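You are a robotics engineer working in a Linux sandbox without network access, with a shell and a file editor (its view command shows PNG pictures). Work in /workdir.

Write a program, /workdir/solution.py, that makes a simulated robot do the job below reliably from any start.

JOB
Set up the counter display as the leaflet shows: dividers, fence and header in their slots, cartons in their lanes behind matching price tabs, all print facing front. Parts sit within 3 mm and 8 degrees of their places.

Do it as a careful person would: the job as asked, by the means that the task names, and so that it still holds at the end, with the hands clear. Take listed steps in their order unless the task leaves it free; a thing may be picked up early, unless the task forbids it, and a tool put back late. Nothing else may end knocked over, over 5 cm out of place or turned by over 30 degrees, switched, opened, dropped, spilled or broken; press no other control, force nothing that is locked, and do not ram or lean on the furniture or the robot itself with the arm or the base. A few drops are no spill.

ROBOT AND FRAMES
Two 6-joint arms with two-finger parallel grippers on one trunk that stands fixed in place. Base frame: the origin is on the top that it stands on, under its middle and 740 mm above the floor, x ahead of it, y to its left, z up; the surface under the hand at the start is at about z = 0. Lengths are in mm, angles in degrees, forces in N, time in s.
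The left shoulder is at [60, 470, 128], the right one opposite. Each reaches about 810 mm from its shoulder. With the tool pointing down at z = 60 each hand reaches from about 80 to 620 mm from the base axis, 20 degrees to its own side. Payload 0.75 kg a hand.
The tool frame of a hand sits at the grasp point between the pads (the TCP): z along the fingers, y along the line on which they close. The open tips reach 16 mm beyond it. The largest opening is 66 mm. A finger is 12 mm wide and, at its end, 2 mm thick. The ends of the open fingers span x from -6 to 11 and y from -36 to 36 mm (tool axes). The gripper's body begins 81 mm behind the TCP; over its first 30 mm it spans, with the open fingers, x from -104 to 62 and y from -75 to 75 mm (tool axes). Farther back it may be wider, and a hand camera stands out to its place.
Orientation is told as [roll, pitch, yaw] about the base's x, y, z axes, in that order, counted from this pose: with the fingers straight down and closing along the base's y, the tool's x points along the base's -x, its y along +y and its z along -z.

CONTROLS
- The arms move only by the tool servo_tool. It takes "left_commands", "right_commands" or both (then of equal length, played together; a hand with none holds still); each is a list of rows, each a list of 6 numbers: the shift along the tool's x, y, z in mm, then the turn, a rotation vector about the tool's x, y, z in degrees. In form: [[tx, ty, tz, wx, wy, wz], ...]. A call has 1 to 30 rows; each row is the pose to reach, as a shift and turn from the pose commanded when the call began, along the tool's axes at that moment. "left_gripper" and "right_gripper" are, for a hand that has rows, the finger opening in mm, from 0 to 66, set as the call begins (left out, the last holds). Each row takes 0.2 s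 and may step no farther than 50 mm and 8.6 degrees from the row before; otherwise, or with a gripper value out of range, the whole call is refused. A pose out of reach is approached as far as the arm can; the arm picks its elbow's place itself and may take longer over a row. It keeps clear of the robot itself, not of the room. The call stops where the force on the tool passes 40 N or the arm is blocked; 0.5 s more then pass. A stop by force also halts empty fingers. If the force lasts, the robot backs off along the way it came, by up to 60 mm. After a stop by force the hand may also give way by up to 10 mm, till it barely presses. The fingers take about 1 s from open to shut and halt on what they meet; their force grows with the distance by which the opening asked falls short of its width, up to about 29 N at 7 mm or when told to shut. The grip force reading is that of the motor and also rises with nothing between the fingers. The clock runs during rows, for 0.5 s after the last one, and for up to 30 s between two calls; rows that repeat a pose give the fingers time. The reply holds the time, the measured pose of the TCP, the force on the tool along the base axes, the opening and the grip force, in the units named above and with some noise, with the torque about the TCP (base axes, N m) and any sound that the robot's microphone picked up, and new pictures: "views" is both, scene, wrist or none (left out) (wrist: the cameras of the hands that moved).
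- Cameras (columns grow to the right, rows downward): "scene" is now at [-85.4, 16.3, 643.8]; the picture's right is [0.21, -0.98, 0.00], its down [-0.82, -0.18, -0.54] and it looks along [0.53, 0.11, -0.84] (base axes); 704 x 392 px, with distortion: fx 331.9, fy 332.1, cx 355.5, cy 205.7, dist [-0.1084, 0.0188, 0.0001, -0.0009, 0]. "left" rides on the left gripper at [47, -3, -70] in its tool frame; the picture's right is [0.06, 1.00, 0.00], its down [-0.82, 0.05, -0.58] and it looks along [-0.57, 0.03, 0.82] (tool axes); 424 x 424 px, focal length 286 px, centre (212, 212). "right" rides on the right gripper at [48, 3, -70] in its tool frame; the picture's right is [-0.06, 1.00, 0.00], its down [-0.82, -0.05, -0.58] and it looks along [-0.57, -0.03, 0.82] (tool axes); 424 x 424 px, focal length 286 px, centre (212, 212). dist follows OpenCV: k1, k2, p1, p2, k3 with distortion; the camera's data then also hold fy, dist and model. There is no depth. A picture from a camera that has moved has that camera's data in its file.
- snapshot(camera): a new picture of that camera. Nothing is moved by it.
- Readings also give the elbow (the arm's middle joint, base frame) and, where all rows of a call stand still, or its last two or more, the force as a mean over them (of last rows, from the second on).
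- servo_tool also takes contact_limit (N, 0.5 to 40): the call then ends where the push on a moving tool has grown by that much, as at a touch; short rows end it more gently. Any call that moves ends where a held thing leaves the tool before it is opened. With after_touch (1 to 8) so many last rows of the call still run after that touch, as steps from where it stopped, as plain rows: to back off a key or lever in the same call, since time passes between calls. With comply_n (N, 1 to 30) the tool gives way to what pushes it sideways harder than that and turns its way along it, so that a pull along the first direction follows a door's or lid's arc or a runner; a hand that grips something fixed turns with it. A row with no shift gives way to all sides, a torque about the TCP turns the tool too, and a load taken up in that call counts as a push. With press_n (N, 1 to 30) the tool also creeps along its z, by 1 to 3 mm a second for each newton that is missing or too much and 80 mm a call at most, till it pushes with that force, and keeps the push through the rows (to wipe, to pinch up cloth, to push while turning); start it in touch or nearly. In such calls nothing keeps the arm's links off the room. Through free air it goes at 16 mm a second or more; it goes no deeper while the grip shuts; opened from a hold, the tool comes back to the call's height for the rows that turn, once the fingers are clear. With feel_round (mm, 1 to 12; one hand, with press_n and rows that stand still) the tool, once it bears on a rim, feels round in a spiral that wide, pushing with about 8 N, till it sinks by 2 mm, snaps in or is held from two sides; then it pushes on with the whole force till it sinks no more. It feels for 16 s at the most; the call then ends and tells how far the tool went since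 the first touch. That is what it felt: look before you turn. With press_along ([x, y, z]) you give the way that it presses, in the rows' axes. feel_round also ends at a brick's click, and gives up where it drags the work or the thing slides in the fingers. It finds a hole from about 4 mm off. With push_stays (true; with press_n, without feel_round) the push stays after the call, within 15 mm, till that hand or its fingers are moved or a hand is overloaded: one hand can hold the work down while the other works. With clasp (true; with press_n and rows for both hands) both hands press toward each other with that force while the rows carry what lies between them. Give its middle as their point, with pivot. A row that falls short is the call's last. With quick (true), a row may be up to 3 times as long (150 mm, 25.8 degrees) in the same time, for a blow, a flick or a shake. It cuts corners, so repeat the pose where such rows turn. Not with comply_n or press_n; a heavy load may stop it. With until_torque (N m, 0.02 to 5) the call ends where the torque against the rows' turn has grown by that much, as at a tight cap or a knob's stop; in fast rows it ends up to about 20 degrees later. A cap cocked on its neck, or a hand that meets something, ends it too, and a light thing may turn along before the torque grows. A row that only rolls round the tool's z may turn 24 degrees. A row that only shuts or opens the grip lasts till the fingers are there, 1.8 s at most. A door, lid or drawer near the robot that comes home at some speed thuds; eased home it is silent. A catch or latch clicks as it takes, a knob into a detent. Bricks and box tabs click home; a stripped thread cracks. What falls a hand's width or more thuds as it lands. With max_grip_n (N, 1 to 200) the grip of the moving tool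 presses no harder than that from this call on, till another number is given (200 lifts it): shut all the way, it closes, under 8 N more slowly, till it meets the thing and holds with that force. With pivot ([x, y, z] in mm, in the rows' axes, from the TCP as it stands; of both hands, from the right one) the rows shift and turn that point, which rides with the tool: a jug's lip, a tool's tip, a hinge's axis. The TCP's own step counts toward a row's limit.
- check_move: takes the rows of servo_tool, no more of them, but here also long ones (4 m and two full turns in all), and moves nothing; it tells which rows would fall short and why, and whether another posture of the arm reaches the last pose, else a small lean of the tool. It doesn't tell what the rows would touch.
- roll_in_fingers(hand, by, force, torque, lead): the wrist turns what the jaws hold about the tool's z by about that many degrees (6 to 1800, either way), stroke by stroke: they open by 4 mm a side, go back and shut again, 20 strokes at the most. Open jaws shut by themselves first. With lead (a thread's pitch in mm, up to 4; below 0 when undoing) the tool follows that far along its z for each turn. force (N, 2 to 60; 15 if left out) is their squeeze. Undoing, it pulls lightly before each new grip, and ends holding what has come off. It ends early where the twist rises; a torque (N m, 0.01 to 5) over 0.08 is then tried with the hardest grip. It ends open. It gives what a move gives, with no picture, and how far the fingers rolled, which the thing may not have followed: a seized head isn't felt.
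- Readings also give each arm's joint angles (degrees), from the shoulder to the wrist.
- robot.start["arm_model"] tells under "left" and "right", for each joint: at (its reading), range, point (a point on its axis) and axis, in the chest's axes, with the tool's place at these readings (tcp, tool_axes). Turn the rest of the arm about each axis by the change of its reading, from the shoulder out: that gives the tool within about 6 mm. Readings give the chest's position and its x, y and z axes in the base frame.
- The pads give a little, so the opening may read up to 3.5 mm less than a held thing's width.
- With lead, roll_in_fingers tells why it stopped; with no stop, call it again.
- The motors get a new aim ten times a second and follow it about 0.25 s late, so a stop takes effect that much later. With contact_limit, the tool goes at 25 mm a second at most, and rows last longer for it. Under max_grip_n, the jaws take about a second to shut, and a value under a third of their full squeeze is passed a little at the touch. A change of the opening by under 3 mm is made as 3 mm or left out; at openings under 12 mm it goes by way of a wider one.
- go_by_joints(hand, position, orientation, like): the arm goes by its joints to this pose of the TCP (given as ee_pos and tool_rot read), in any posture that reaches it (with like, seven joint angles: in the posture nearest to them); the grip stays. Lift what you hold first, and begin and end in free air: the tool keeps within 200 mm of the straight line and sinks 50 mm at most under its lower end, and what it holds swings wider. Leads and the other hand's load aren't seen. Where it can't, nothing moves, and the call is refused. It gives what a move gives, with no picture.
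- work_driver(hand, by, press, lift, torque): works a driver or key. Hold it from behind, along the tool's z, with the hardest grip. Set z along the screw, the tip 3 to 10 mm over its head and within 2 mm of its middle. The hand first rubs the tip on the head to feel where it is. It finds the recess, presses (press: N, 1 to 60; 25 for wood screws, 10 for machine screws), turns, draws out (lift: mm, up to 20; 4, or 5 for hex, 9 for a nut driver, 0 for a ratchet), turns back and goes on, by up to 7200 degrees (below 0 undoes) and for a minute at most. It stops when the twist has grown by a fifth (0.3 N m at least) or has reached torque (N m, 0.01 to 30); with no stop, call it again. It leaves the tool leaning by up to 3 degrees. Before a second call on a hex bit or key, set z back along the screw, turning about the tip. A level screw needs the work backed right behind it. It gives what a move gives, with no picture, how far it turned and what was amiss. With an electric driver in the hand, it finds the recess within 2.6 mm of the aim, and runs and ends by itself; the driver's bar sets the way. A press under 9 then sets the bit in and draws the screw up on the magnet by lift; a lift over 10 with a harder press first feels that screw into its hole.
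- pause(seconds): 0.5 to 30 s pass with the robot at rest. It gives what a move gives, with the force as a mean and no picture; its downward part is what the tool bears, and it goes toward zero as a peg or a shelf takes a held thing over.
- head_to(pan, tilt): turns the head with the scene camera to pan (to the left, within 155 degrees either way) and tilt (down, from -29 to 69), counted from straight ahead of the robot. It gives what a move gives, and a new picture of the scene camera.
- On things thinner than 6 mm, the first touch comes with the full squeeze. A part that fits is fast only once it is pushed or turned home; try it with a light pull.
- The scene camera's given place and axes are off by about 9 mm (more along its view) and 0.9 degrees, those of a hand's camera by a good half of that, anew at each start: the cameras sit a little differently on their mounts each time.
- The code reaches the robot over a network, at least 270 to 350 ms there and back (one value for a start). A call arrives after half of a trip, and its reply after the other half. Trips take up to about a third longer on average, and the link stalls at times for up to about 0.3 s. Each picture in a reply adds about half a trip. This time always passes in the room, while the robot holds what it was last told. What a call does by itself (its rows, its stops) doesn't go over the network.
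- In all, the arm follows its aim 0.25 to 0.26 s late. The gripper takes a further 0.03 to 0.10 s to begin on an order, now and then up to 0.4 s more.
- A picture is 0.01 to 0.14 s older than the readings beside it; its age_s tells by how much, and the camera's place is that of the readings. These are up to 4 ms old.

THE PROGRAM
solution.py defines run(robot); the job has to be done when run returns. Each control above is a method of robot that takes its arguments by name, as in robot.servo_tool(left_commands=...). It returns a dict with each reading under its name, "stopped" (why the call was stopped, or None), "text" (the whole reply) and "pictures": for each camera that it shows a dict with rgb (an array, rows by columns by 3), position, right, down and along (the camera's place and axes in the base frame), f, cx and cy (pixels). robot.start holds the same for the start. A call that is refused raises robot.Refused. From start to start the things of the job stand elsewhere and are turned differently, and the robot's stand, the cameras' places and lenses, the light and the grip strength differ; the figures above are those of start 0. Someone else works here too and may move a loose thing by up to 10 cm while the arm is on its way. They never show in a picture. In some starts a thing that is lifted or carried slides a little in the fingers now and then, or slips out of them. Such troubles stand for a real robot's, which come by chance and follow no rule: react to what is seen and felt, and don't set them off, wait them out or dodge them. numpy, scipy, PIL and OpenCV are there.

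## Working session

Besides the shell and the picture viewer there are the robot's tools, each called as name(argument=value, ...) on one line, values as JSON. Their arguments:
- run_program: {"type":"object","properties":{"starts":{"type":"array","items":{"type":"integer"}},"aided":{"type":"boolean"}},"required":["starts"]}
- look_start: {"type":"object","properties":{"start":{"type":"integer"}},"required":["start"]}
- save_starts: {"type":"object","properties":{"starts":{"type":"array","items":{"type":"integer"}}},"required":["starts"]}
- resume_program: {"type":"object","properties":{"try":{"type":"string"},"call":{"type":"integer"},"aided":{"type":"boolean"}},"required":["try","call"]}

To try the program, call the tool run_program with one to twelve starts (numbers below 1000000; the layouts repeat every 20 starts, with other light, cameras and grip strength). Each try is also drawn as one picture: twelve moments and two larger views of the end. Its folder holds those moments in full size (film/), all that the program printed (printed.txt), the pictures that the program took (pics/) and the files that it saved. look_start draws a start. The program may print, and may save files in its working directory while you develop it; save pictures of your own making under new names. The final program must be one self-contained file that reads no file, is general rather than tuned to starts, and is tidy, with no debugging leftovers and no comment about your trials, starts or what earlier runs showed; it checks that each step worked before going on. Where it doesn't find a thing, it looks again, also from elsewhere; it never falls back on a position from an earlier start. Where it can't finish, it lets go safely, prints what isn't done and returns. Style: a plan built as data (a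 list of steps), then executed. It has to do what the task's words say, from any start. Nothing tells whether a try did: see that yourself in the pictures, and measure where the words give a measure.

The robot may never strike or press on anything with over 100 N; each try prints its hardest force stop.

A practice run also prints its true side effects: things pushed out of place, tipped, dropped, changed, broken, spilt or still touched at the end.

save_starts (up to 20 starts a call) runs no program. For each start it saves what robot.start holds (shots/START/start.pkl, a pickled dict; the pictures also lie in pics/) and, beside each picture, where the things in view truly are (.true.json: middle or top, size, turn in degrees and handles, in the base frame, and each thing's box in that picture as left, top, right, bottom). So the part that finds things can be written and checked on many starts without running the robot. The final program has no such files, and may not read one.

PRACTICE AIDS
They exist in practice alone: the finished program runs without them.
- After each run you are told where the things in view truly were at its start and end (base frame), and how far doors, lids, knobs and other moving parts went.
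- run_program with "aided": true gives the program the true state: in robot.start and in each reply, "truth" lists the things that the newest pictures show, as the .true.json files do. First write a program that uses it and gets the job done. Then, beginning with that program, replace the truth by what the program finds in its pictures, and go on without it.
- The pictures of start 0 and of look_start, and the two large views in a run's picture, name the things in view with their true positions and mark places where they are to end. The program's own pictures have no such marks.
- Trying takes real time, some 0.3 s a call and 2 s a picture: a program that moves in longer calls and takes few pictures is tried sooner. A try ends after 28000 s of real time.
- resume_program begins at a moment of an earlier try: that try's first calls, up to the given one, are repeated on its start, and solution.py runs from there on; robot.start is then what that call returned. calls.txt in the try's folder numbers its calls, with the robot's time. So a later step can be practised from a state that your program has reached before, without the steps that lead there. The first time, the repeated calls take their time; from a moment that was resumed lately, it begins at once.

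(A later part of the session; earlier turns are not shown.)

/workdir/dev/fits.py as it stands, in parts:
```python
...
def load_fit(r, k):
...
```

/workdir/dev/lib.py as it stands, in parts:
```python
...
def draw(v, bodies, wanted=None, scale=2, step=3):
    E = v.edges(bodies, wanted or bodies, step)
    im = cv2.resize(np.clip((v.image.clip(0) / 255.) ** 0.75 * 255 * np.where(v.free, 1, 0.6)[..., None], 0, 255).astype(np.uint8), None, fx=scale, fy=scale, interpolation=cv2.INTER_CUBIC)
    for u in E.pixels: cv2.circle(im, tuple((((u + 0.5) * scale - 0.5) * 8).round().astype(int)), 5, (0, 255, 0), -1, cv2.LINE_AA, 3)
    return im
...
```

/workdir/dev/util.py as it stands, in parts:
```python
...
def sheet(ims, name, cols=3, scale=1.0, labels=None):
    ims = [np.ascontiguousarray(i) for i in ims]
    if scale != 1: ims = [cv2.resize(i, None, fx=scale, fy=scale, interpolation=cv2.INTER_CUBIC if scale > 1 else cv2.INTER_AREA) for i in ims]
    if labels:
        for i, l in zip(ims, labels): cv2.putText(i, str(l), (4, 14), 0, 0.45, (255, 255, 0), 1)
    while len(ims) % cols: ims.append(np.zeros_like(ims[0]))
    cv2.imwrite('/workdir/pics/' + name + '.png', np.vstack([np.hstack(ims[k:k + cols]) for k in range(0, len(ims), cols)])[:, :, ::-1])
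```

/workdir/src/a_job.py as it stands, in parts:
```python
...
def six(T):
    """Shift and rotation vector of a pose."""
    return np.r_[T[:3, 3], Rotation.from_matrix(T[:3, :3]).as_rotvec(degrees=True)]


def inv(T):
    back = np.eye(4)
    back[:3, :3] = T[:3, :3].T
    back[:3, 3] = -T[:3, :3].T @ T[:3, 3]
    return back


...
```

run_program(starts=[24,32,33])

```text
start 24: the program ran to its end; ended at 266 s after 128 calls; force stops 0; side effects: none; picture: runs/009_start24/film.png
truly, at the start (base frame, mm): lane divider middle [370.0, -215.0, 30.0], turned 0.0 degrees; lane divider middle [370.0, -270.0, 30.0], turned 0.0 degrees; lane divider middle [370.0, -325.0, 30.0], turned 0.0 degrees; lane divider middle [370.0, -380.0, 30.0], turned 0.0 degrees; front fence middle [245.0, -300.0, 30.0], turned -90.0 degrees; header panel middle [494.0, -330.0, 82.0], turned -90.0 degrees; orange price tab middle [240.0, 295.0, 28.0], turned -90.0 degrees; peg carton middle [310.0, 309.0, 41.0], turned 87.0 degrees; peg carton middle [312.0, 212.0, 41.0], turned -92.0 degrees; peg carton middle [312.0, 124.0, 41.0], turned -89.0 degrees; teal price tab middle [240.0, 210.0, 28.0], turned -90.0 degrees; straw carton middle [472.0, 300.0, 60.0], turned -92.0 degrees; straw carton middle [472.0, 212.0, 60.0], turned -89.0 degrees; purple price tab middle [240.0, 125.0, 28.0], turned -90.0 degrees; tea light carton middle [390.0, 300.0, 41.0], turned -89.0 degrees; tea light carton middle [390.0, 212.0, 41.0], turned -87.0 degrees
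truly, at the end (base frame, mm): lane divider middle [345.0, 38.0, 36.0], turned 0.0 degrees; lane divider middle [345.0, -23.0, 36.0], turned 0.0 degrees; lane divider middle [346.0, -68.0, 36.0], turned 0.0 degrees; lane divider middle [345.0, -127.0, 36.0], turned 0.0 degrees; front fence middle [245.0, -300.0, 30.0], turned -90.0 degrees; header panel middle [494.0, -330.0, 82.0], turned -90.0 degrees; orange price tab middle [240.0, 295.0, 28.0], turned -90.0 degrees; peg carton middle [310.0, 309.0, 41.0], turned 87.0 degrees; peg carton middle [312.0, 212.0, 41.0], turned -92.0 degrees; peg carton middle [312.0, 124.0, 41.0], turned -89.0 degrees; teal price tab middle [240.0, 210.0, 28.0], turned -90.0 degrees; straw carton middle [472.0, 300.0, 60.0], turned -92.0 degrees; straw carton middle [472.0, 212.0, 60.0], turned -89.0 degrees; purple price tab middle [240.0, 125.0, 28.0], turned -90.0 degrees; tea light carton middle [390.0, 300.0, 41.0], turned -89.0 degrees; tea light carton middle [390.0, 212.0, 41.0], turned -87.0 degrees
fence: no way to grip a fence
fence: no way to grip a fence
fence: no way to grip a fence
fence: no way to grip a fence
fence: no way to grip a fence
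fence: no way to grip a fence
fence: no way to grip a fence
fence: no way to grip a fence
Not done: Step(kind=Kind(name='fence', size=(3, 196, 36), colour='red', bite=21), x=-81.25, y=0, yaw=0, gates=((20.0, 0),))
cpu 17 real 275

start 32: the program ran to its end; ended at 254 s after 127 calls; force stops 2, the hardest at 44 N; side effects: none; picture: runs/009_start32/film.png
truly, at the start (base frame, mm): lane divider middle [370.0, -265.0, 30.0], turned 0.0 degrees; lane divider middle [370.0, -320.0, 30.0], turned 0.0 degrees; lane divider middle [370.0, -375.0, 30.0], turned 0.0 degrees; lane divider middle [370.0, -430.0, 30.0], turned 0.0 degrees; front fence middle [245.0, -350.0, 30.0], turned -90.0 degrees; header panel middle [494.0, -380.0, 82.0], turned -90.0 degrees; orange price tab middle [240.0, 245.0, 28.0], turned -90.0 degrees; peg carton middle [318.0, 259.0, 41.0], turned 95.0 degrees; peg carton middle [307.0, 176.0, 41.0], turned 10.0 degrees; peg carton middle [312.0, 74.0, 41.0], turned -89.0 degrees; teal price tab middle [240.0, 160.0, 28.0], turned -90.0 degrees; straw carton middle [472.0, 250.0, 60.0], turned -92.0 degrees; straw carton middle [472.0, 162.0, 60.0], turned -89.0 degrees; purple price tab middle [240.0, 75.0, 28.0], turned -90.0 degrees; tea light carton middle [390.0, 250.0, 41.0], turned -89.0 degrees; tea light carton middle [390.0, 162.0, 41.0], turned -87.0 degrees
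truly, at the end (base frame, mm): lane divider middle [349.0, -238.0, 36.0], turned -1.0 degrees; lane divider middle [347.0, -298.0, 36.0], turned -1.0 degrees; lane divider middle [349.0, -271.0, 34.0], turned -1.0 degrees; lane divider middle [369.0, -605.0, 30.0], turned 0.0 degrees; front fence middle [243.0, -527.0, 30.0], turned -90.0 degrees; header panel middle [489.0, -553.0, 82.0], turned -90.0 degrees; orange price tab middle [234.0, 71.0, 28.0], turned -90.0 degrees; peg carton middle [313.0, 85.0, 41.0], turned 95.0 degrees; peg carton middle [302.0, 2.0, 41.0], turned 11.0 degrees; peg carton middle [333.0, -116.0, 41.0], turned -92.0 degrees; teal price tab middle [234.0, -14.0, 28.0], turned -90.0 degrees; straw carton middle [466.0, 77.0, 60.0], turned -92.0 degrees; straw carton middle [467.0, -11.0, 60.0], turned -89.0 degrees; purple price tab middle [235.0, -99.0, 28.0], turned -90.0 degrees; tea light carton middle [384.0, 76.0, 41.0], turned -89.0 degrees; tea light carton middle [385.0, -12.0, 41.0], turned -87.0 degrees
divider: the divider is not seen in the fingers
divider: the divider is not where it was
divider: the divider is not seen in the fingers
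divider: the divider is not where it was
divider: the divider is not where it was
divider: the right arm stopped: stopped in row 4 (right hand): the force on the tool passed its limit at 44 N (the readings are from after the stop); the commanded pose is now the measured one
divider: the right arm stopped: stopped in row 4 (right hand): the force on the tool passed its limit at 41 N (the readings are from after the stop); the commanded pose is now the measured one
Not done: Step(kind=Kind(name='divider', size=(3, 143, 36), colour='white', bite=22), x=0, y=22.5, yaw=90, gates=((13.7, 0),))
cpu 21 real 275

start 33: the program ran to its end; ended at 74 s after 30 calls; force stops 0; side effects: none; picture: runs/009_start33/film.png
truly, at the start (base frame, mm): lane divider middle [370.0, -165.0, 30.0], turned 0.0 degrees; lane divider middle [370.0, -220.0, 30.0], turned 0.0 degrees; lane divider middle [370.0, -275.0, 30.0], turned 0.0 degrees; lane divider middle [370.0, -330.0, 30.0], turned 0.0 degrees; front fence middle [245.0, -250.0, 30.0], turned -90.0 degrees; header panel middle [494.0, -280.0, 82.0], turned -90.0 degrees; orange price tab middle [240.0, 345.0, 28.0], turned -90.0 degrees; peg carton middle [312.0, 350.0, 41.0], turned -87.0 degrees; peg carton middle [312.0, 262.0, 41.0], turned -92.0 degrees; peg carton middle [312.0, 174.0, 41.0], turned -89.0 degrees; teal price tab middle [240.0, 260.0, 28.0], turned -90.0 degrees; straw carton middle [472.0, 350.0, 60.0], turned -92.0 degrees; straw carton middle [472.0, 262.0, 60.0], turned -89.0 degrees; purple price tab middle [240.0, 175.0, 28.0], turned -90.0 degrees; tea light carton middle [382.0, 365.0, 41.0], turned 93.0 degrees; tea light carton middle [390.0, 262.0, 41.0], turned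 -87.0 degrees
truly, at the end (base frame, mm): lane divider middle [370.0, -165.0, 30.0], turned 0.0 degrees; lane divider middle [370.0, -220.0, 30.0], turned 0.0 degrees; lane divider middle [370.0, -275.0, 30.0], turned 0.0 degrees; lane divider middle [370.0, -330.0, 30.0], turned 0.0 degrees; front fence middle [245.0, -250.0, 30.0], turned -90.0 degrees; header panel middle [494.0, -280.0, 82.0], turned -90.0 degrees; orange price tab middle [240.0, 345.0, 28.0], turned -90.0 degrees; peg carton middle [312.0, 350.0, 41.0], turned -87.0 degrees; peg carton middle [312.0, 262.0, 41.0], turned -92.0 degrees; peg carton middle [312.0, 174.0, 41.0], turned -89.0 degrees; teal price tab middle [240.0, 260.0, 28.0], turned -90.0 degrees; straw carton middle [472.0, 350.0, 60.0], turned -92.0 degrees; straw carton middle [472.0, 262.0, 60.0], turned -89.0 degrees; purple price tab middle [240.0, 175.0, 28.0], turned -90.0 degrees; tea light carton middle [382.0, 365.0, 41.0], turned 93.0 degrees; tea light carton middle [390.0, 262.0, 41.0], turned -87.0 degrees
divider: no way to grip a divider
divider: no way to grip a divider
divider: no way to grip a divider
divider: no way to grip a divider
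divider: no way to grip a divider
divider: no way to grip a divider
divider: no way to grip a divider
divider: no way to grip a divider
Not done: Step(kind=Kind(name='divider', size=(3, 143, 36), colour='white', bite=22), x=0, y=82.5, yaw=90, gates=((13.7, 0),))
cpu 14 real 71
```

```bash
cd /workdir; grep -v survey runs/009_start32/trace.txt | cut -c1-200
```

```text
[3 8s]   #1 cam find_tray 0.87 142 [-1.61 -5.07 -6.95 -0.08 -0.04  0.14]
[4 8s]   #2 cam head_view 0.47 262 [-5.73  3.69  3.49  0.29  0.47 -0.22]
[13 33s]   #20 cam calibrate 0.84 404 [11.62 17.55  1.89  0.05  0.88  1.11]
[13 33s]   #21 cam calibrate 0.76 331 [0.12 1.26 0.01 0.25 0.1  0.1 ]
[13 33s]   #22 cam calibrate 0.72 507 [ 0.33  1.02  0.48  0.32 -0.03  0.06]
[13 33s]   #23 cam calibrate 0.75 504 [ 0.4   0.21  0.51 -0.01 -0.11  0.15]
[13 33s] calibrated left 4 [[0.05, 0.22, -0.15, 0.04, 0.84, 1.18], [0.0, 0.0, 0.0, -0.0, 0.0, 0.0], [0.0, 0.0, -0.0, -0.0, -0.01, 0.0], [10.45, 16.36, -0.19, 0.1, -0.14, 0.01], [0.54, -0.11, 0.11, 0.3
[28 66s]   #24 cam calibrate 0.76 371 [-24.47   5.61   0.29   1.66  -1.53  -1.55]
[28 66s]   #25 cam calibrate 0.73 383 [ 0.47 -0.51 -1.05  0.25  0.42 -0.1 ]
[28 66s]   #26 cam calibrate 0.76 358 [-0.25 -0.98 -0.35  0.11  0.07 -0.05]
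[28 66s]   #27 cam calibrate 0.75 431 [ 0.48 -1.34 -0.45 -0.39 -0.07 -0.07]
[28 66s]   #28 cam calibrate 0.66 376 [ 0.73  1.03  0.38 -0.    0.08  0.01]
[28 66s]   #29 cam calibrate 0.64 406 [-0.78 -0.9   0.36 -0.33  0.16 -0.06]
[28 66s]   #30 cam calibrate 0.69 462 [ 0.14 -0.86 -0.45  0.03  0.02 -0.04]
[28 66s] calibrated right 7 [[0.53, 0.0, 0.02, -1.36, -2.13, -0.6], [0.0, -0.0, -0.0, -0.0, -0.0, 0.0], [0.0, -0.02, -0.03, -0.01, -0.02, 0.0], [2.28, 18.51, -0.23, -0.26, -0.04, 0.06], [0.73, -0.67, 
[29 74s] LEG divider ('right', 'final', 3, 'yaw -90 tilt -10') cpu 10
[31 76s]   #31 body look_at divider 0.90 145 moved [ 1.88  0.26  0.1   0.01 -0.28  0.51] at [  26.03 -169.68   12.5     0.23   -0.21   90.17]
[33 79s]   #32 body pick divider 0.96 190 moved [ 0.35 -0.02  0.04 -0.02  0.   -0.06] at [  26.04 -169.32   12.54    0.21   -0.22   90.11]
[34 80s]   gap right (np.float64(19.000000000000007),) 19.0 0.0
[37 86s]   settle right [-0.54  0.3  -1.46  0.18  0.37  0.11]
[38 87s]   gap right (0, 200) 1.8 33.0
[39 89s]   glide right [-0.65 -0.79 -0.03  0.11 -0.17  0.22] F [ 1.3  0.3 -1.9]
[43 99s]   #33 cam sight 1.00 31 [ 0.3  -0.31  0.31  0.03  0.04  0.06]
[44 99s]   #34 cam sight 0.74 114 [-1.02  0.24 -0.43 -0.12 -0.04 -0.05]
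[44 99s]   #35 body measure divider 0.47 87 moved [ 0.72 -0.11  0.31  0.38 -0.74  0.14] at [-0.64 80.98 36.76 -1.29  0.19 89.62]
[44 99s]   #36 body measure divider 0.47 87 moved [ 0.73 -0.11  0.31  0.37 -0.74  0.14] at [-0.64 80.98 36.76 -1.28  0.18 89.62]
[47 104s]   settle right [ 0.16  1.02 -0.32  0.13  0.06 -0.08]
[48 110s]   feel right [-0.85 -0.63 -3.74 -0.27  0.18  0.11] F [0.2 1.3 0. ]
[49 110s]   #37 cam sight 0.73 116 [ 0.09 -0.11 -0.27 -0.02  0.04  0.  ]
[49 110s]   #38 body measure divider 0.84 62 moved [-0.1   0.4  -0.47 -0.97 -0.17  0.51] at [-0.83 82.43 22.45  0.62 -0.59 89.75]
[50 113s]   glide right [-0.55  0.59  3.05  0.37 -0.18  0.11] F [-4.3 -6.8  5.2]
[51 115s]   gap right (np.float64(16.801752954888894),) 16.8 0.1
[52 118s]   glide right [-0.86 -0.46 -5.21 -0.23  0.34  0.13] F [-0.2  0.1 -1.5]
[53 118s]   #39 cam sight 0.91 73 [-0.03 -0.08 -0.31  0.07 -0.02 -0.11]
[54 118s]   #40 cam sight 0.72 120 [-0.05  0.06  0.13  0.05  0.03 -0.05]
[54 118s]   #41 body in_place divider 0.70 145 moved [ 0.79  0.79  0.65  0.21  0.16 -0.48] at [-0.79 83.29 18.65  0.04  0.28 89.52]
[54 118s] LEG divider ('right', 'final', 0, 'yaw -90 tilt -0') cpu 12
[56 123s]   #42 body look_at divider 0.78 135 moved [ 2.18 -0.95  0.31  0.03  0.3   0.83] at [  25.82 -224.23   12.71   -0.21    0.25   90.1 ]
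[58 125s]   #43 body pick divider 0.95 211 moved [ 0.08 -0.06  0.06 -0.01 -0.46  0.07] at [  25.88 -224.15   12.77    0.15   -0.12   90.17]
[59 127s]   gap right (np.float64(19.000000000000007),) 19.0 0.0
[63 133s]   settle right [ 0.03 -0.25 -0.01  0.14  0.05  0.14]
[64 135s]   gap right (0, 200) 1.8 32.6
[65 137s]   glide right [-0.73 -0.13 -0.73  0.05 -0.03 -0.21] F [-0.2  0.7 -3.6]
[69 145s]   #44 cam sight 0.96 23 [-0.04 -0.26  0.03  0.03 -0.01  0.04]
[70 145s]   #45 cam sight 0.78 237 [ 0.06  0.2   0.25  0.07 -0.04  0.1 ]
[70 145s]   #46 body measure divider 0.42 79 moved [ 0.08 -0.72  2.18  2.69 -0.45 -0.19] at [ 0.86 20.87 36.82 -2.74  1.69 89.97]
[70 145s]   #47 body measure divider 0.21 37 moved [ -5.12  -0.17 -12.5    1.36  18.13  -0.04] at [ 2.34 21.76 53.06 12.91 15.2  89.02]
[70 145s] SETBACK the divider is not seen in the fingers
[71 148s]   gap right (np.float64(15.000000000000009),) 14.8 0.0
[72 151s]   glide right [-0.48 -1.5  -3.58 -0.61  0.28 -0.14] F [ 0.4  1.1 -1.6]
[72 151s] LEG divider ('right', 'final', 3, 'yaw -90 tilt -10') cpu 14
[75 157s]   #48 body look_at divider 0.39 55 moved [-1.52  9.07  0.01 -0.01 -0.58 -0.47] at [-6.29 20.3  55.89 13.28 14.77 88.47]
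[75 157s] SETBACK the divider is not where it was
[75 157s] LEG divider ('right', 'final', 0, 'yaw -90 tilt -0') cpu 14
[77 161s]   #49 body look_at divider 0.92 158 moved [ 2.35 -1.59  0.32  0.05  0.35  0.15] at [  26.12 -279.18   12.72   -0.24    0.32   90.12]
[79 163s]   #50 body pick divider 0.92 210 moved [-0.11  0.03  0.06  0.   -0.52  0.05] at [  26.09 -279.29   12.78    0.17   -0.09   90.17]
[80 165s]   gap right (np.float64(19.000000000000007),) 19.0 0.1
[82 169s]   settle right [0.44 0.66 0.08 0.08 0.15 0.05]
[83 170s]   gap right (0, 200) 1.8 33.3
[84 173s]   glide right [-0.67  0.06 -0.11  0.03 -0.12 -0.11] F [ 0.4  0.  -1.5]
[88 183s]   #51 cam sight 1.00 37 [ 0.08 -0.22  0.18  0.03  0.05  0.09]
[89 183s]   #52 cam sight 0.73 230 [ 0.05 -0.1   0.12  0.02 -0.02 -0.01]
[89 183s]   #53 body measure divider 0.51 86 moved [-4.7  -0.47 -0.43  2.99  0.62 -0.04] at [ 5.59 24.74 53.17 -2.11  1.33 89.7 ]
[92 189s]   settle right [ 0.44  3.56 -2.68  0.61 -0.56 -0.16]
[93 195s]   feel right [-0.08  4.55  4.64  1.01 -0.56 -0.16] F [ 2.6  5.7 22.6]
[94 195s]   #54 cam sight 0.73 210 [-0.03  0.01 -0.3   0.04 -0.03  0.04]
[94 195s]   #55 body measure divider 0.50 31 moved [ 3.51 -0.16 -0.5  -0.16  0.08 -0.35] at [-3.5  27.11 30.78  0.52 -1.31 90.19]
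[95 197s]   glide right [-0.29 -0.31 -6.59 -0.    0.1   0.1 ] F [ 3.   5.4 -0.9]
[96 197s]   #56 cam sight 0.00 0 [ 0.06 -0.39 -0.08  0.02 -0.01  0.03]
[97 197s]   #57 cam sight 0.74 217 [-0.16  0.16  0.22  0.04  0.04  0.  ]
[97 197s]   #58 body measure divider 0.46 67 moved [ 0.23  0.12 -0.62 -0.77 -0.03  0.27] at [-4.15 27.28 31.87  1.21 -1.73 89.97]
[97 197s]   #59 body measure divider 0.36 43 moved [ -2.69  -1.36  19.04  -0.23 -22.99  -1.38] at [  3.59  27.01  12.23 -17.39 -19.27  88.9 ]
[97 197s] SETBACK the divider is not seen in the fingers
[98 200s]   gap right (np.float64(17.75308375430744),) 16.4 0.1
[99 202s]   glide right [ -3.65  -5.17 -19.15  -2.1    1.59   0.02] F [ 0.8  0.7 -2.4]
[99 202s] LEG divider ('right', 'final', 9, 'yaw -90 tilt 10') cpu 16
[102 208s]   #60 body look_at divider 0.80 72 moved [-9.53 17.9  -0.04  0.02 -0.2   2.05] at [-12.75  17.47   4.92 -17.64 -19.19  90.95]
[104 210s]   #61 body pick divider 0.12 6 moved [-0.11 -0.   -0.01  0.01  0.06  0.56] at [-12.74  17.37   4.91 -17.8  -19.08  91.49]
[104 210s] SETBACK the divider is not where it was
[104 210s] LEG divider ('right', 'final', 0, 'yaw -90 tilt -0') cpu 16
[106 215s]   #62 body look_at divider 0.10 21 moved [-5.3   3.49  0.01  0.    0.56 -4.41] at [  22.57 -342.17   12.41   -0.43    0.44   85.61]
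[106 215s] SETBACK the divider is not where it was
[108 218s]   #63 cam head_view 0.12 63 [-7.85 -2.85 -6.49  0.22 -0.35  0.94]
[108 218s] LEG divider ('right', 'final', 0, 'yaw -90 tilt -0') cpu 20
[110 225s]   #67 body look_at divider 0.92 166 moved [-6.74  2.79  0.2  -0.24  0.43  2.29] at [   3.33 -204.11   12.6    -0.52    0.17   88.81]
[112 227s]   #68 body pick divider 0.90 197 moved [ 0.58 -0.22  0.04 -0.05 -0.28 -0.01] at [   3.56 -203.53   12.63   -0.35   -0.09   88.8 ]
[113 229s]   gap right (np.float64(19.000000000000007),) 19.0 0.0
[117 236s] REPLY {'stopped': 'stopped in row 4 (right hand): the force on the tool passed its limit at 44 N (the readings are from after the stop); the commanded pose is now the measured one', 'stops 
[117 236s] SETBACK the right arm stopped: stopped in row 4 (right hand): the force on the tool passed its limit at 44 N (the readings are from after the stop); the commanded pose is now the measured o
[117 236s] LEG divider ('right', 'final', 0, 'yaw -90 tilt -0') cpu 21
[118 238s] REPLY {'stops so far': '1, the hardest at 44 N'}
[119 238s]   #69 body look_at divider 0.83 160 moved [ 0.02 -0.16  0.11 -0.13 -0.49  0.09] at [   3.72 -203.51   12.74   -0.07   -0.58   88.9 ]
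[120 240s] REPLY {'stops so far': '1, the hardest at 44 N'}
[121 240s]   #70 body pick divider 0.86 197 moved [-0.03 -0.14  0.02 -0.04 -0.12 -0.07] at [   3.86 -203.54   12.76   -0.01   -0.71   88.83]
[122 242s] REPLY {'stops so far': '1, the hardest at 44 N'}
[122 242s]   gap right (np.float64(19.000000000000007),) 18.9 0.1
[123 243s] REPLY {'stops so far': '1, the hardest at 44 N'}
[124 246s] REPLY {'stops so far': '1, the hardest at 44 N'}
[125 248s] REPLY {'stops so far': '1, the hardest at 44 N'}
[126 250s] REPLY {'stopped': 'stopped in row 4 (right hand): the force on the tool passed its limit at 41 N (the readings are from after the stop); the commanded pose is now the measured one', 'stops 
[126 250s] SETBACK the right arm stopped: stopped in row 4 (right hand): the force on the tool passed its limit at 41 N (the readings are from after the stop); the commanded pose is now the measured o
[127 254s] REPLY {'stops so far': '2, the hardest at 44 N'}
```

View /workdir/runs/009_start32/film.png

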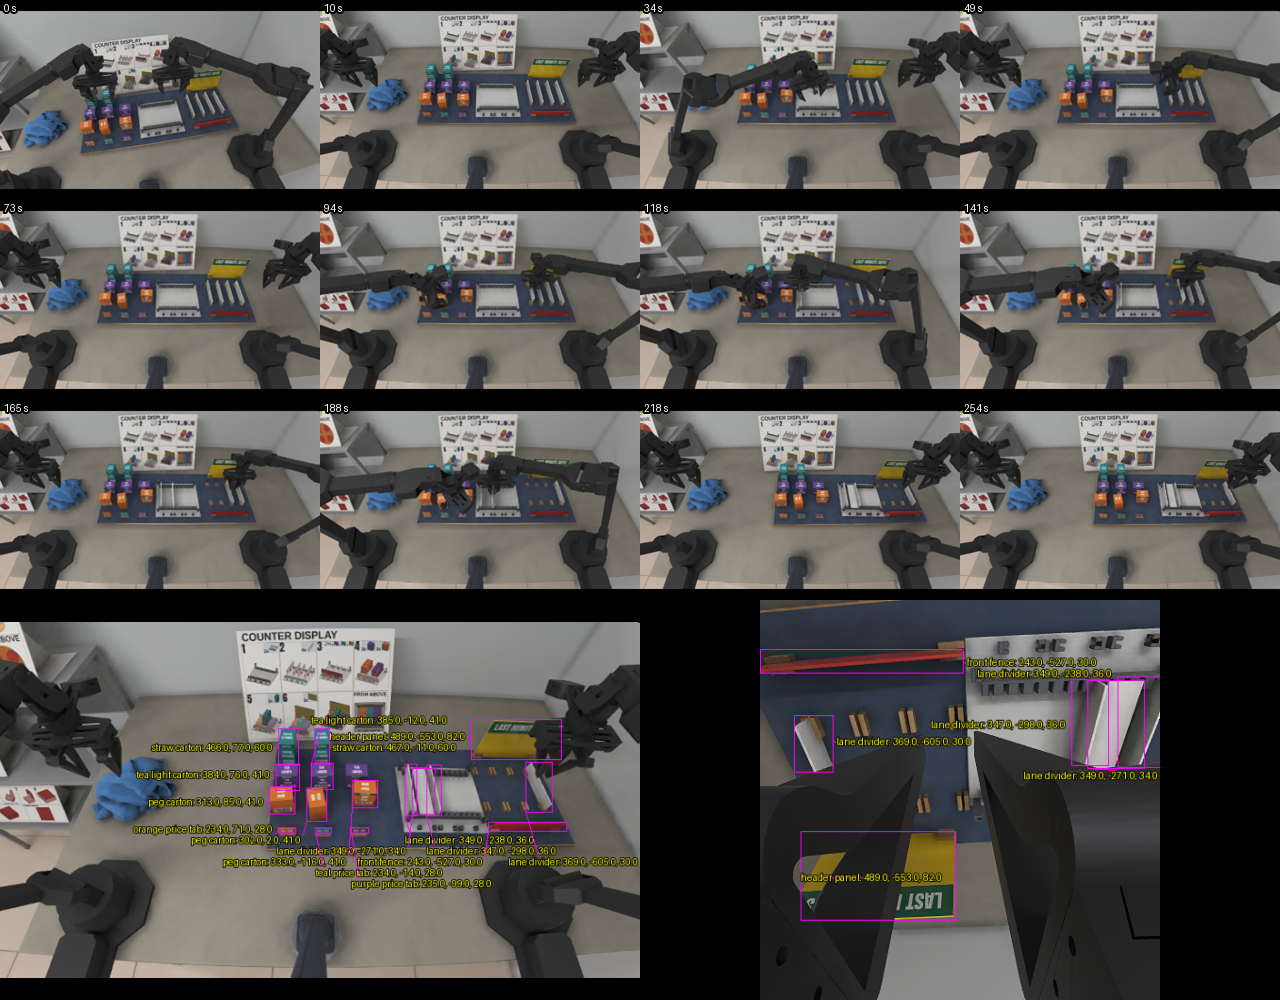

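```bash
cd /workdir/dev && python fits.py 9 35 46 53 55 c=4 s=1 step=8 2>&1 | tail -1; sed -i 's|def run_dir(r): .*|def run_dir(r): return glob.glob("/workdir/runs/%03d_start%s" % (int(str(r).split(".")[0]), (str(r).split(".") + ["*"])[1]))[0]|' fits.py; python fits.py 9.32 35 46 53 55 c=4 s=1 step=8; grep -v survey ../runs/009_start24/trace.txt | tail -n +14 | cut -c1-170
```

```text
[28 64s]   #29 cam calibrate 0.79 550 [ 0.22 -0.45 -0.03 -0.07 -0.1  -0.06]
[28 64s] calibrated right 7 [[0.48, -0.14, 0.09, -1.46, -0.81, -0.99], [0.0, 0.0, 0.0, -0.0, -0.0, 0.0], [0.0, 0.01, 0.01, 0.01, -0.0, -0.0], [7.43, -6.79, 0.19, -0.19, -
[29 72s] LEG divider ('right', 'final', 9, 'yaw 90 tilt 30') cpu 10
[32 82s]   #30 body look_at divider 0.97 219 moved [ 0.92  1.57 -0.11 -0.    0.29  1.02] at [  25.46 -169.91   12.29   -0.23    0.23   89.92]
[34 84s]   #31 body pick divider 1.00 291 moved [-0.31 -0.09  0.02 -0.01 -0.09 -0.04] at [  25.55 -170.22   12.3    -0.17    0.15   89.88]
[35 85s]   gap right (np.float64(19.000000000000007),) 19.0 0.0
[37 90s]   settle right [ 0.39  0.48  0.76  0.03 -0.15 -0.1 ]
[38 91s]   gap right (0, 200) 2.0 24.8
[39 94s]   glide right [-0.67  0.96  0.56  0.54  0.02  0.24] F [-0.1  1.2 -2.7]
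[43 104s]   #32 cam sight 0.84 213 [ 0.26  0.04 -0.5  -0.01  0.02  0.02]
[44 104s]   #33 cam sight 0.73 124 [-1.27 -0.69  0.63  0.19  0.09 -0.02]
[44 104s]   #34 body measure divider 0.84 150 moved [ 0.32  0.01 -1.38  0.01  0.19 -0.06] at [ 0.16 81.98 41.27 -0.22  0.12 90.38]
[45 106s]   settle right [-0.42  0.45 -0.08 -0.27 -0.13  0.27]
[46 113s]   feel right [-1.67  0.59 -4.73 -0.34 -0.2  -0.04] F [-1.6  0.5  0.7]
[47 113s]   #35 cam sight 0.65 86 [-0.46 -0.27  0.14 -0.1   0.13  0.05]
[47 113s]   #36 body measure divider 0.79 56 moved [ 0.13  0.24  0.14 -0.23 -0.33  0.51] at [-1.51 82.74 20.9  -0.13  0.33 89.41]
[48 115s]   glide right [-1.25  0.88  2.52  0.32  0.03 -0.23] F [1.  5.1 2.8]
[49 117s]   gap right (np.float64(16.264431467523117),) 16.0 0.0
[50 120s]   glide right [ 0.35 -0.21 -5.38 -0.19 -0.07 -0.13] F [ 0.8  1.1 -2.4]
[51 120s]   #37 cam sight 0.86 328 [-0.28  0.02  0.01  0.07  0.04  0.04]
[52 120s]   #38 cam sight 0.75 132 [ 0.2   0.13 -0.09  0.02 -0.05 -0.02]
[52 120s]   #39 body in_place divider 0.83 211 moved [-0.84  0.67 -0.05 -0.22  1.26  0.27] at [-0.67 81.66 17.95 -1.16  0.82 90.26]
[52 120s] LEG divider ('right', 'final', 2, 'yaw -90 tilt -0') cpu 11
[55 131s]   #40 body look_at divider 0.90 163 moved [ 1.32 -1.42  0.01 -0.04  0.09  1.02] at [  24.98 -224.63   12.41   -0.11    0.04   90.05]
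[57 133s]   #41 body pick divider 1.00 240 moved [ 0.2  -0.    0.03  0.01 -0.08 -0.07] at [  24.98 -224.43   12.43   -0.04   -0.01   89.98]
[58 135s]   gap right (np.float64(19.000000000000007),) 19.0 0.0
[60 139s]   settle right [ 0.61  0.56 -0.24  0.05  0.07 -0.2 ]
[61 140s]   gap right (0, 200) 2.0 25.1
[62 142s]   glide right [ 0.   -0.59 -0.08 -0.06 -0.24 -0.11] F [ 0.4  0.5 -2.5]
[66 150s]   #42 cam sight 0.93 14 [-0.26 -0.8   0.22  0.1  -0.05  0.01]
[67 150s]   #43 cam sight 0.67 194 [ 0.73  0.27 -0.36  0.09 -0.08  0.03]
[67 150s]   #44 body measure divider 0.70 184 moved [-0.16  0.18 -1.48 -0.4   0.18  0.08] at [ 1.2  21.52 40.88  0.25 -0.02 89.7 ]
[69 153s]   settle right [ 0.33  0.39  0.64 -0.11 -0.28  0.08]
[71 161s]   feel right [-1.17  0.76 -3.48 -0.3  -0.16  0.03] F [-1.7 -0.4  0.7]
[72 161s]   #45 cam sight 0.67 194 [-0.23 -0.29 -0.28 -0.01 -0.   -0.01]
[72 161s]   #46 body measure divider 0.82 84 moved [ 0.24  0.29  0.63 -1.98 -0.29  0.59] at [-1.32 23.88 21.57  0.96 -1.68 89.44]
[73 164s]   glide right [-0.48  1.73  2.05  0.48 -0.05 -0.27] F [-3.6 -5.9  2.8]
[74 166s]   gap right (np.float64(18.17499512634238),) 18.1 0.0
[75 168s]   glide right [ 0.38  0.3  -5.11 -0.31  0.18 -0.06] F [ 1.6  1.4 -2. ]
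[76 168s]   #47 cam sight 0.96 80 [ 0.04 -0.31 -0.22  0.04 -0.17  0.04]
[77 168s]   #48 cam sight 0.65 194 [ 0.04  0.06 -0.01  0.02  0.01  0.02]
[77 168s]   #49 body in_place divider 1.00 113 moved [-0.26  0.21  0.07 -0.17  0.4   0.21] at [-0.21 22.24 18.07 -0.45  0.18 90.21]
[77 168s] LEG divider ('right', 'final', 0, 'yaw -90 tilt -0') cpu 13
[79 174s]   #50 body look_at divider 0.90 156 moved [ 1.44 -3.34 -0.02  0.    0.14  0.77] at [  26.38 -280.11   12.38   -0.11    0.12   90.02]
[81 176s]   #51 body pick divider 1.00 158 moved [ 0.15 -0.    0.02  0.01  0.   -0.07] at [  26.38 -279.96   12.4    -0.1     0.13   89.94]
[82 178s]   gap right (np.float64(19.000000000000007),) 18.8 0.1
[85 183s]   settle right [ 0.16  0.83  1.14  0.15 -0.13 -0.07]
[86 184s]   gap right (0, 200) 2.0 25.1
[87 186s]   glide right [-0.5   0.2  -0.37  0.13 -0.34 -0.01] F [ 0.4  0.2 -3.2]
[91 195s]   #52 cam sight 0.96 25 [ 0.01 -0.11  0.06  0.01  0.03 -0.04]
[92 195s]   #53 cam sight 0.65 269 [-0.14  0.53  1.76  0.44 -0.04  0.03]
[92 195s]   #54 body measure divider 0.90 120 moved [ 0.69 -0.22  0.1   1.44  0.17 -0.15] at [  0.03 -23.64  38.64  -1.31   1.14  89.99]
[95 200s]   settle right [-0.3  -0.25 -1.41 -0.26  0.05  0.04]
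[96 206s]   feel right [-0.09 -0.97  0.18 -0.16  0.06  0.07] F [0.1 0.3 0. ]
[97 206s]   #55 cam sight 0.67 269 [ 0.2   0.16  0.27  0.19 -0.05  0.01]
[97 206s]   #56 body measure divider 0.85 55 moved [ 0.66 -0.21  0.12  0.2   0.34  0.8 ] at [ -0.85 -23.71  25.78   0.05   0.61  89.28]
[98 209s]   glide right [ 0.15 -0.36  3.09 -0.16 -0.07 -0.39] F [-0.4 -0.8  1.9]
[99 210s]   gap right (np.float64(17.68736681941563),) 18.1 0.1
[100 213s]   glide right [ 0.05  0.4   0.23 -0.13  0.06  0.03] F [ 0.8  0.6 -2.2]
[101 213s]   #57 cam sight 0.94 85 [ 0.25 -0.03  0.11  0.02 -0.05 -0.1 ]
[102 213s]   #58 cam sight 0.72 305 [ 0.26 -0.49  0.31 -0.02 -0.01 -0.01]
[102 213s]   #59 body in_place divider 0.94 167 moved [-0.71  0.58 -1.09 -0.27 -3.37  0.11] at [ -0.58 -23.21  16.91   2.44  -2.86  90.09]
[102 213s] LEG divider ('right', 'final', 0, 'yaw -90 tilt -0') cpu 15
[104 218s]   #60 body look_at divider 0.99 164 moved [2.26 0.7  0.15 0.04 0.38 0.21] at [  25.12 -334.9    12.55   -0.27    0.33   90.01]
[106 220s]   #61 body pick divider 0.96 218 moved [-0.03  0.01  0.16  0.05 -0.05 -0.01] at [  25.12 -334.93   12.71   -0.19    0.33   90.  ]
[107 222s]   gap right (np.float64(19.000000000000007),) 19.0 0.1
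[109 226s]   settle right [-0.11  0.58  0.04  0.07  0.09 -0.01]
[110 227s]   gap right (0, 200) 2.0 25.6
[111 229s]   glide right [ 0.32 -0.27 -0.2   0.41 -0.23  0.08] F [ 0.3  0.3 -1.7]
[115 237s]   #62 cam sight 1.00 34 [-0.57 -0.19  0.37 -0.02  0.01  0.01]
[116 237s]   #63 cam sight 0.09 18 [  8.41 -12.22  -0.32   0.28  -0.15   0.02]
[116 237s]   #64 body measure divider 0.77 105 moved [-0.18 -0.26 -0.71  2.74  0.25  0.08] at [  1.92 -84.11  40.85  -2.25   1.93  89.79]
[119 241s]   settle right [ 1.09 -1.16 -1.04  0.02 -0.2   0.04]
[120 248s]   feel right [-0.4  -1.5  -0.58 -0.07  0.12  0.07] F [-1.3 -1.8  1.4]
[121 248s]   #65 cam sight 0.09 18 [  7.56 -11.42  -0.23  -0.05  -0.15  -0.21]
[121 248s]   #66 body measure divider 0.48 37 moved [ 2.91  0.35  1.03 -1.16  2.27  0.27] at [ -3.67 -83.09  24.07   2.73   1.03  89.89]
[121 248s]   #67 body measure divider 0.48 36 moved [ 3.32  0.44  0.96 -1.13  2.23  0.18] at [ -4.07 -83.    24.12   2.68   1.02  89.98]
[122 250s]   glide right [-3.77  0.89  1.75 -0.13  0.79  0.03] F [-5.2 -4.7  8.9]
[123 253s]   gap right (np.float64(18.343492884528665),) 18.1 0.0
[124 256s]   glide right [ 1.86 -0.48 -0.74  0.06 -0.06 -0.06] F [-0.1  0.8 -1.4]
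[125 256s]   #68 cam sight 0.89 17 [-5.22 -2.43  2.5  -0.07  0.15 -0.19]
[126 256s]   #69 cam sight 0.10 20 [  8.06 -11.88   0.43   0.06   0.03   0.07]
[126 256s]   #70 body in_place divider 0.90 125 moved [-0.38  1.36 -0.32  0.45  1.34  0.03] at [ -1.36 -82.88  17.68  -0.7    1.4   90.02]
[126 256s] LEG fence None cpu 16
[126 256s] SETBACK no way to grip a fence
[126 256s] LEG fence None cpu 16
[126 256s] SETBACK no way to grip a fence
[126 256s] LEG fence None cpu 17
[126 256s] SETBACK no way to grip a fence
[126 256s] LEG fence None cpu 17
[126 256s] SETBACK no way to grip a fence
[126 256s] LEG fence None cpu 17
[126 256s] SETBACK no way to grip a fence
[126 256s] LEG fence None cpu 17
[126 256s] SETBACK no way to grip a fence
[126 256s] LEG fence None cpu 17
[126 256s] SETBACK no way to grip a fence
[126 256s] LEG fence None cpu 17
[126 256s] SETBACK no way to grip a fence
```

View /workdir/pics/f.png

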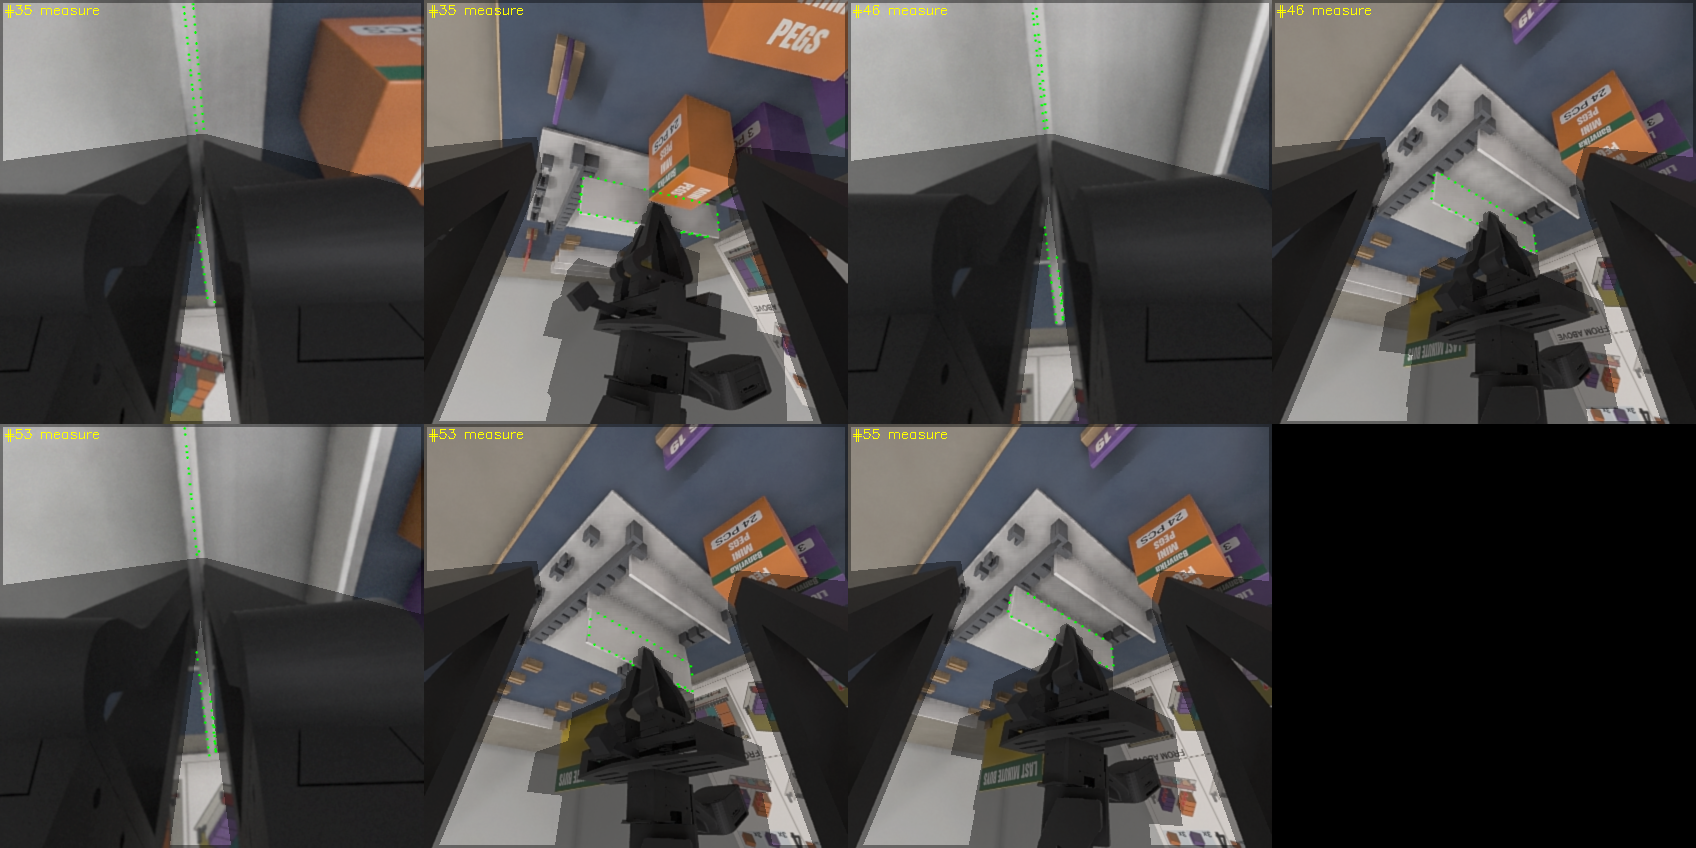

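```bash
cd /workdir/dev && python fits.py 9.24 58 63 64 65 68 69 c=4 s=1 step=8; sed -n 105,128p ../runs/009_start24/calls.txt | tr '\n' ';'
```

```text
105 219.7 s servo_tool;106 219.9 s snapshot;107 221.6 s servo_tool;108 222.8 s servo_tool;109 225.6 s servo_tool;110 226.9 s servo_tool;111 229.3 s servo_tool;112 230.9 s servo_tool;113 235.3 s servo_tool;114 236.7 s servo_tool;115 237.0 s snapshot;116 237.5 s snapshot;117 239.3 s servo_tool;118 240.4 s servo_tool;119 241.4 s servo_tool;120 247.6 s servo_tool;121 247.9 s snapshot;122 250.4 s servo_tool;123 253.1 s servo_tool;124 255.7 s servo_tool;125 256.1 s snapshot;126 256.6 s snapshot;127 262.3 s servo_tool;128 266.0 s servo_tool;
```

View /workdir/pics/f.png

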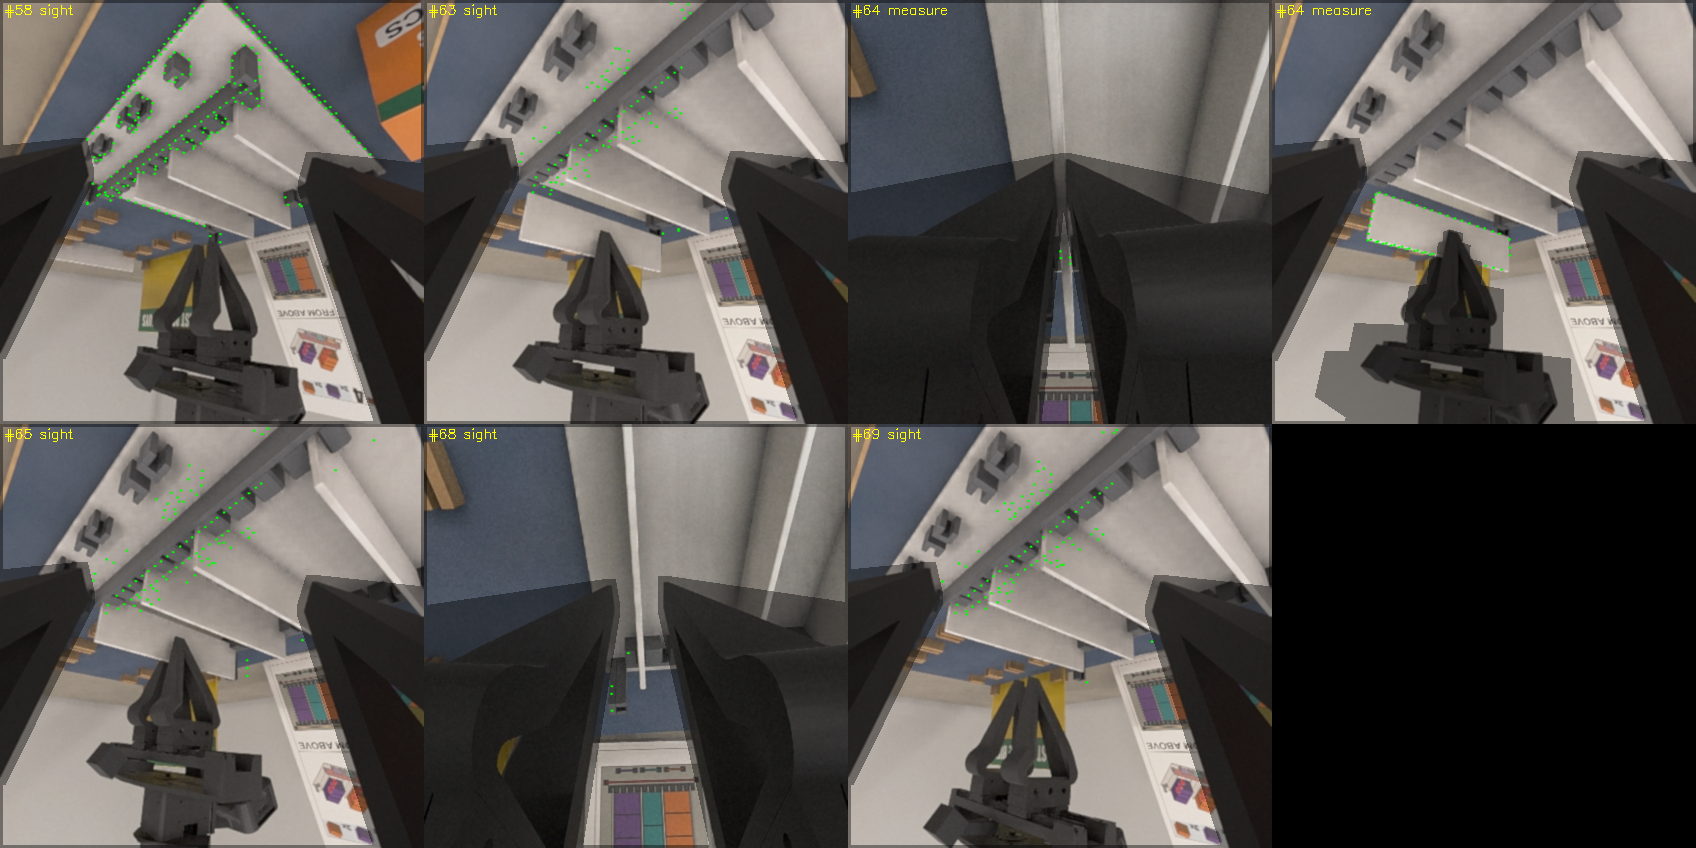

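```bash
cd /workdir/dev && cat > t1.py <<'E'
from fits import *
ims=[]
for k in (63,68):
    d,views,bodies,tg=load_fit('9.24',k)
    v=views[0]; v.pose=d['before']; print(six(inv(tg[0].pose)@v.pose))
    ims.append(draw(v,bodies,tg,2,4))
sheet(ims,'f',2)
E
python t1.py
```

```text
[-137.61  108.07  112.86  105.67   43.04   26.29]
[-48.43 -82.81 145.75 109.7  102.73  35.91]
```

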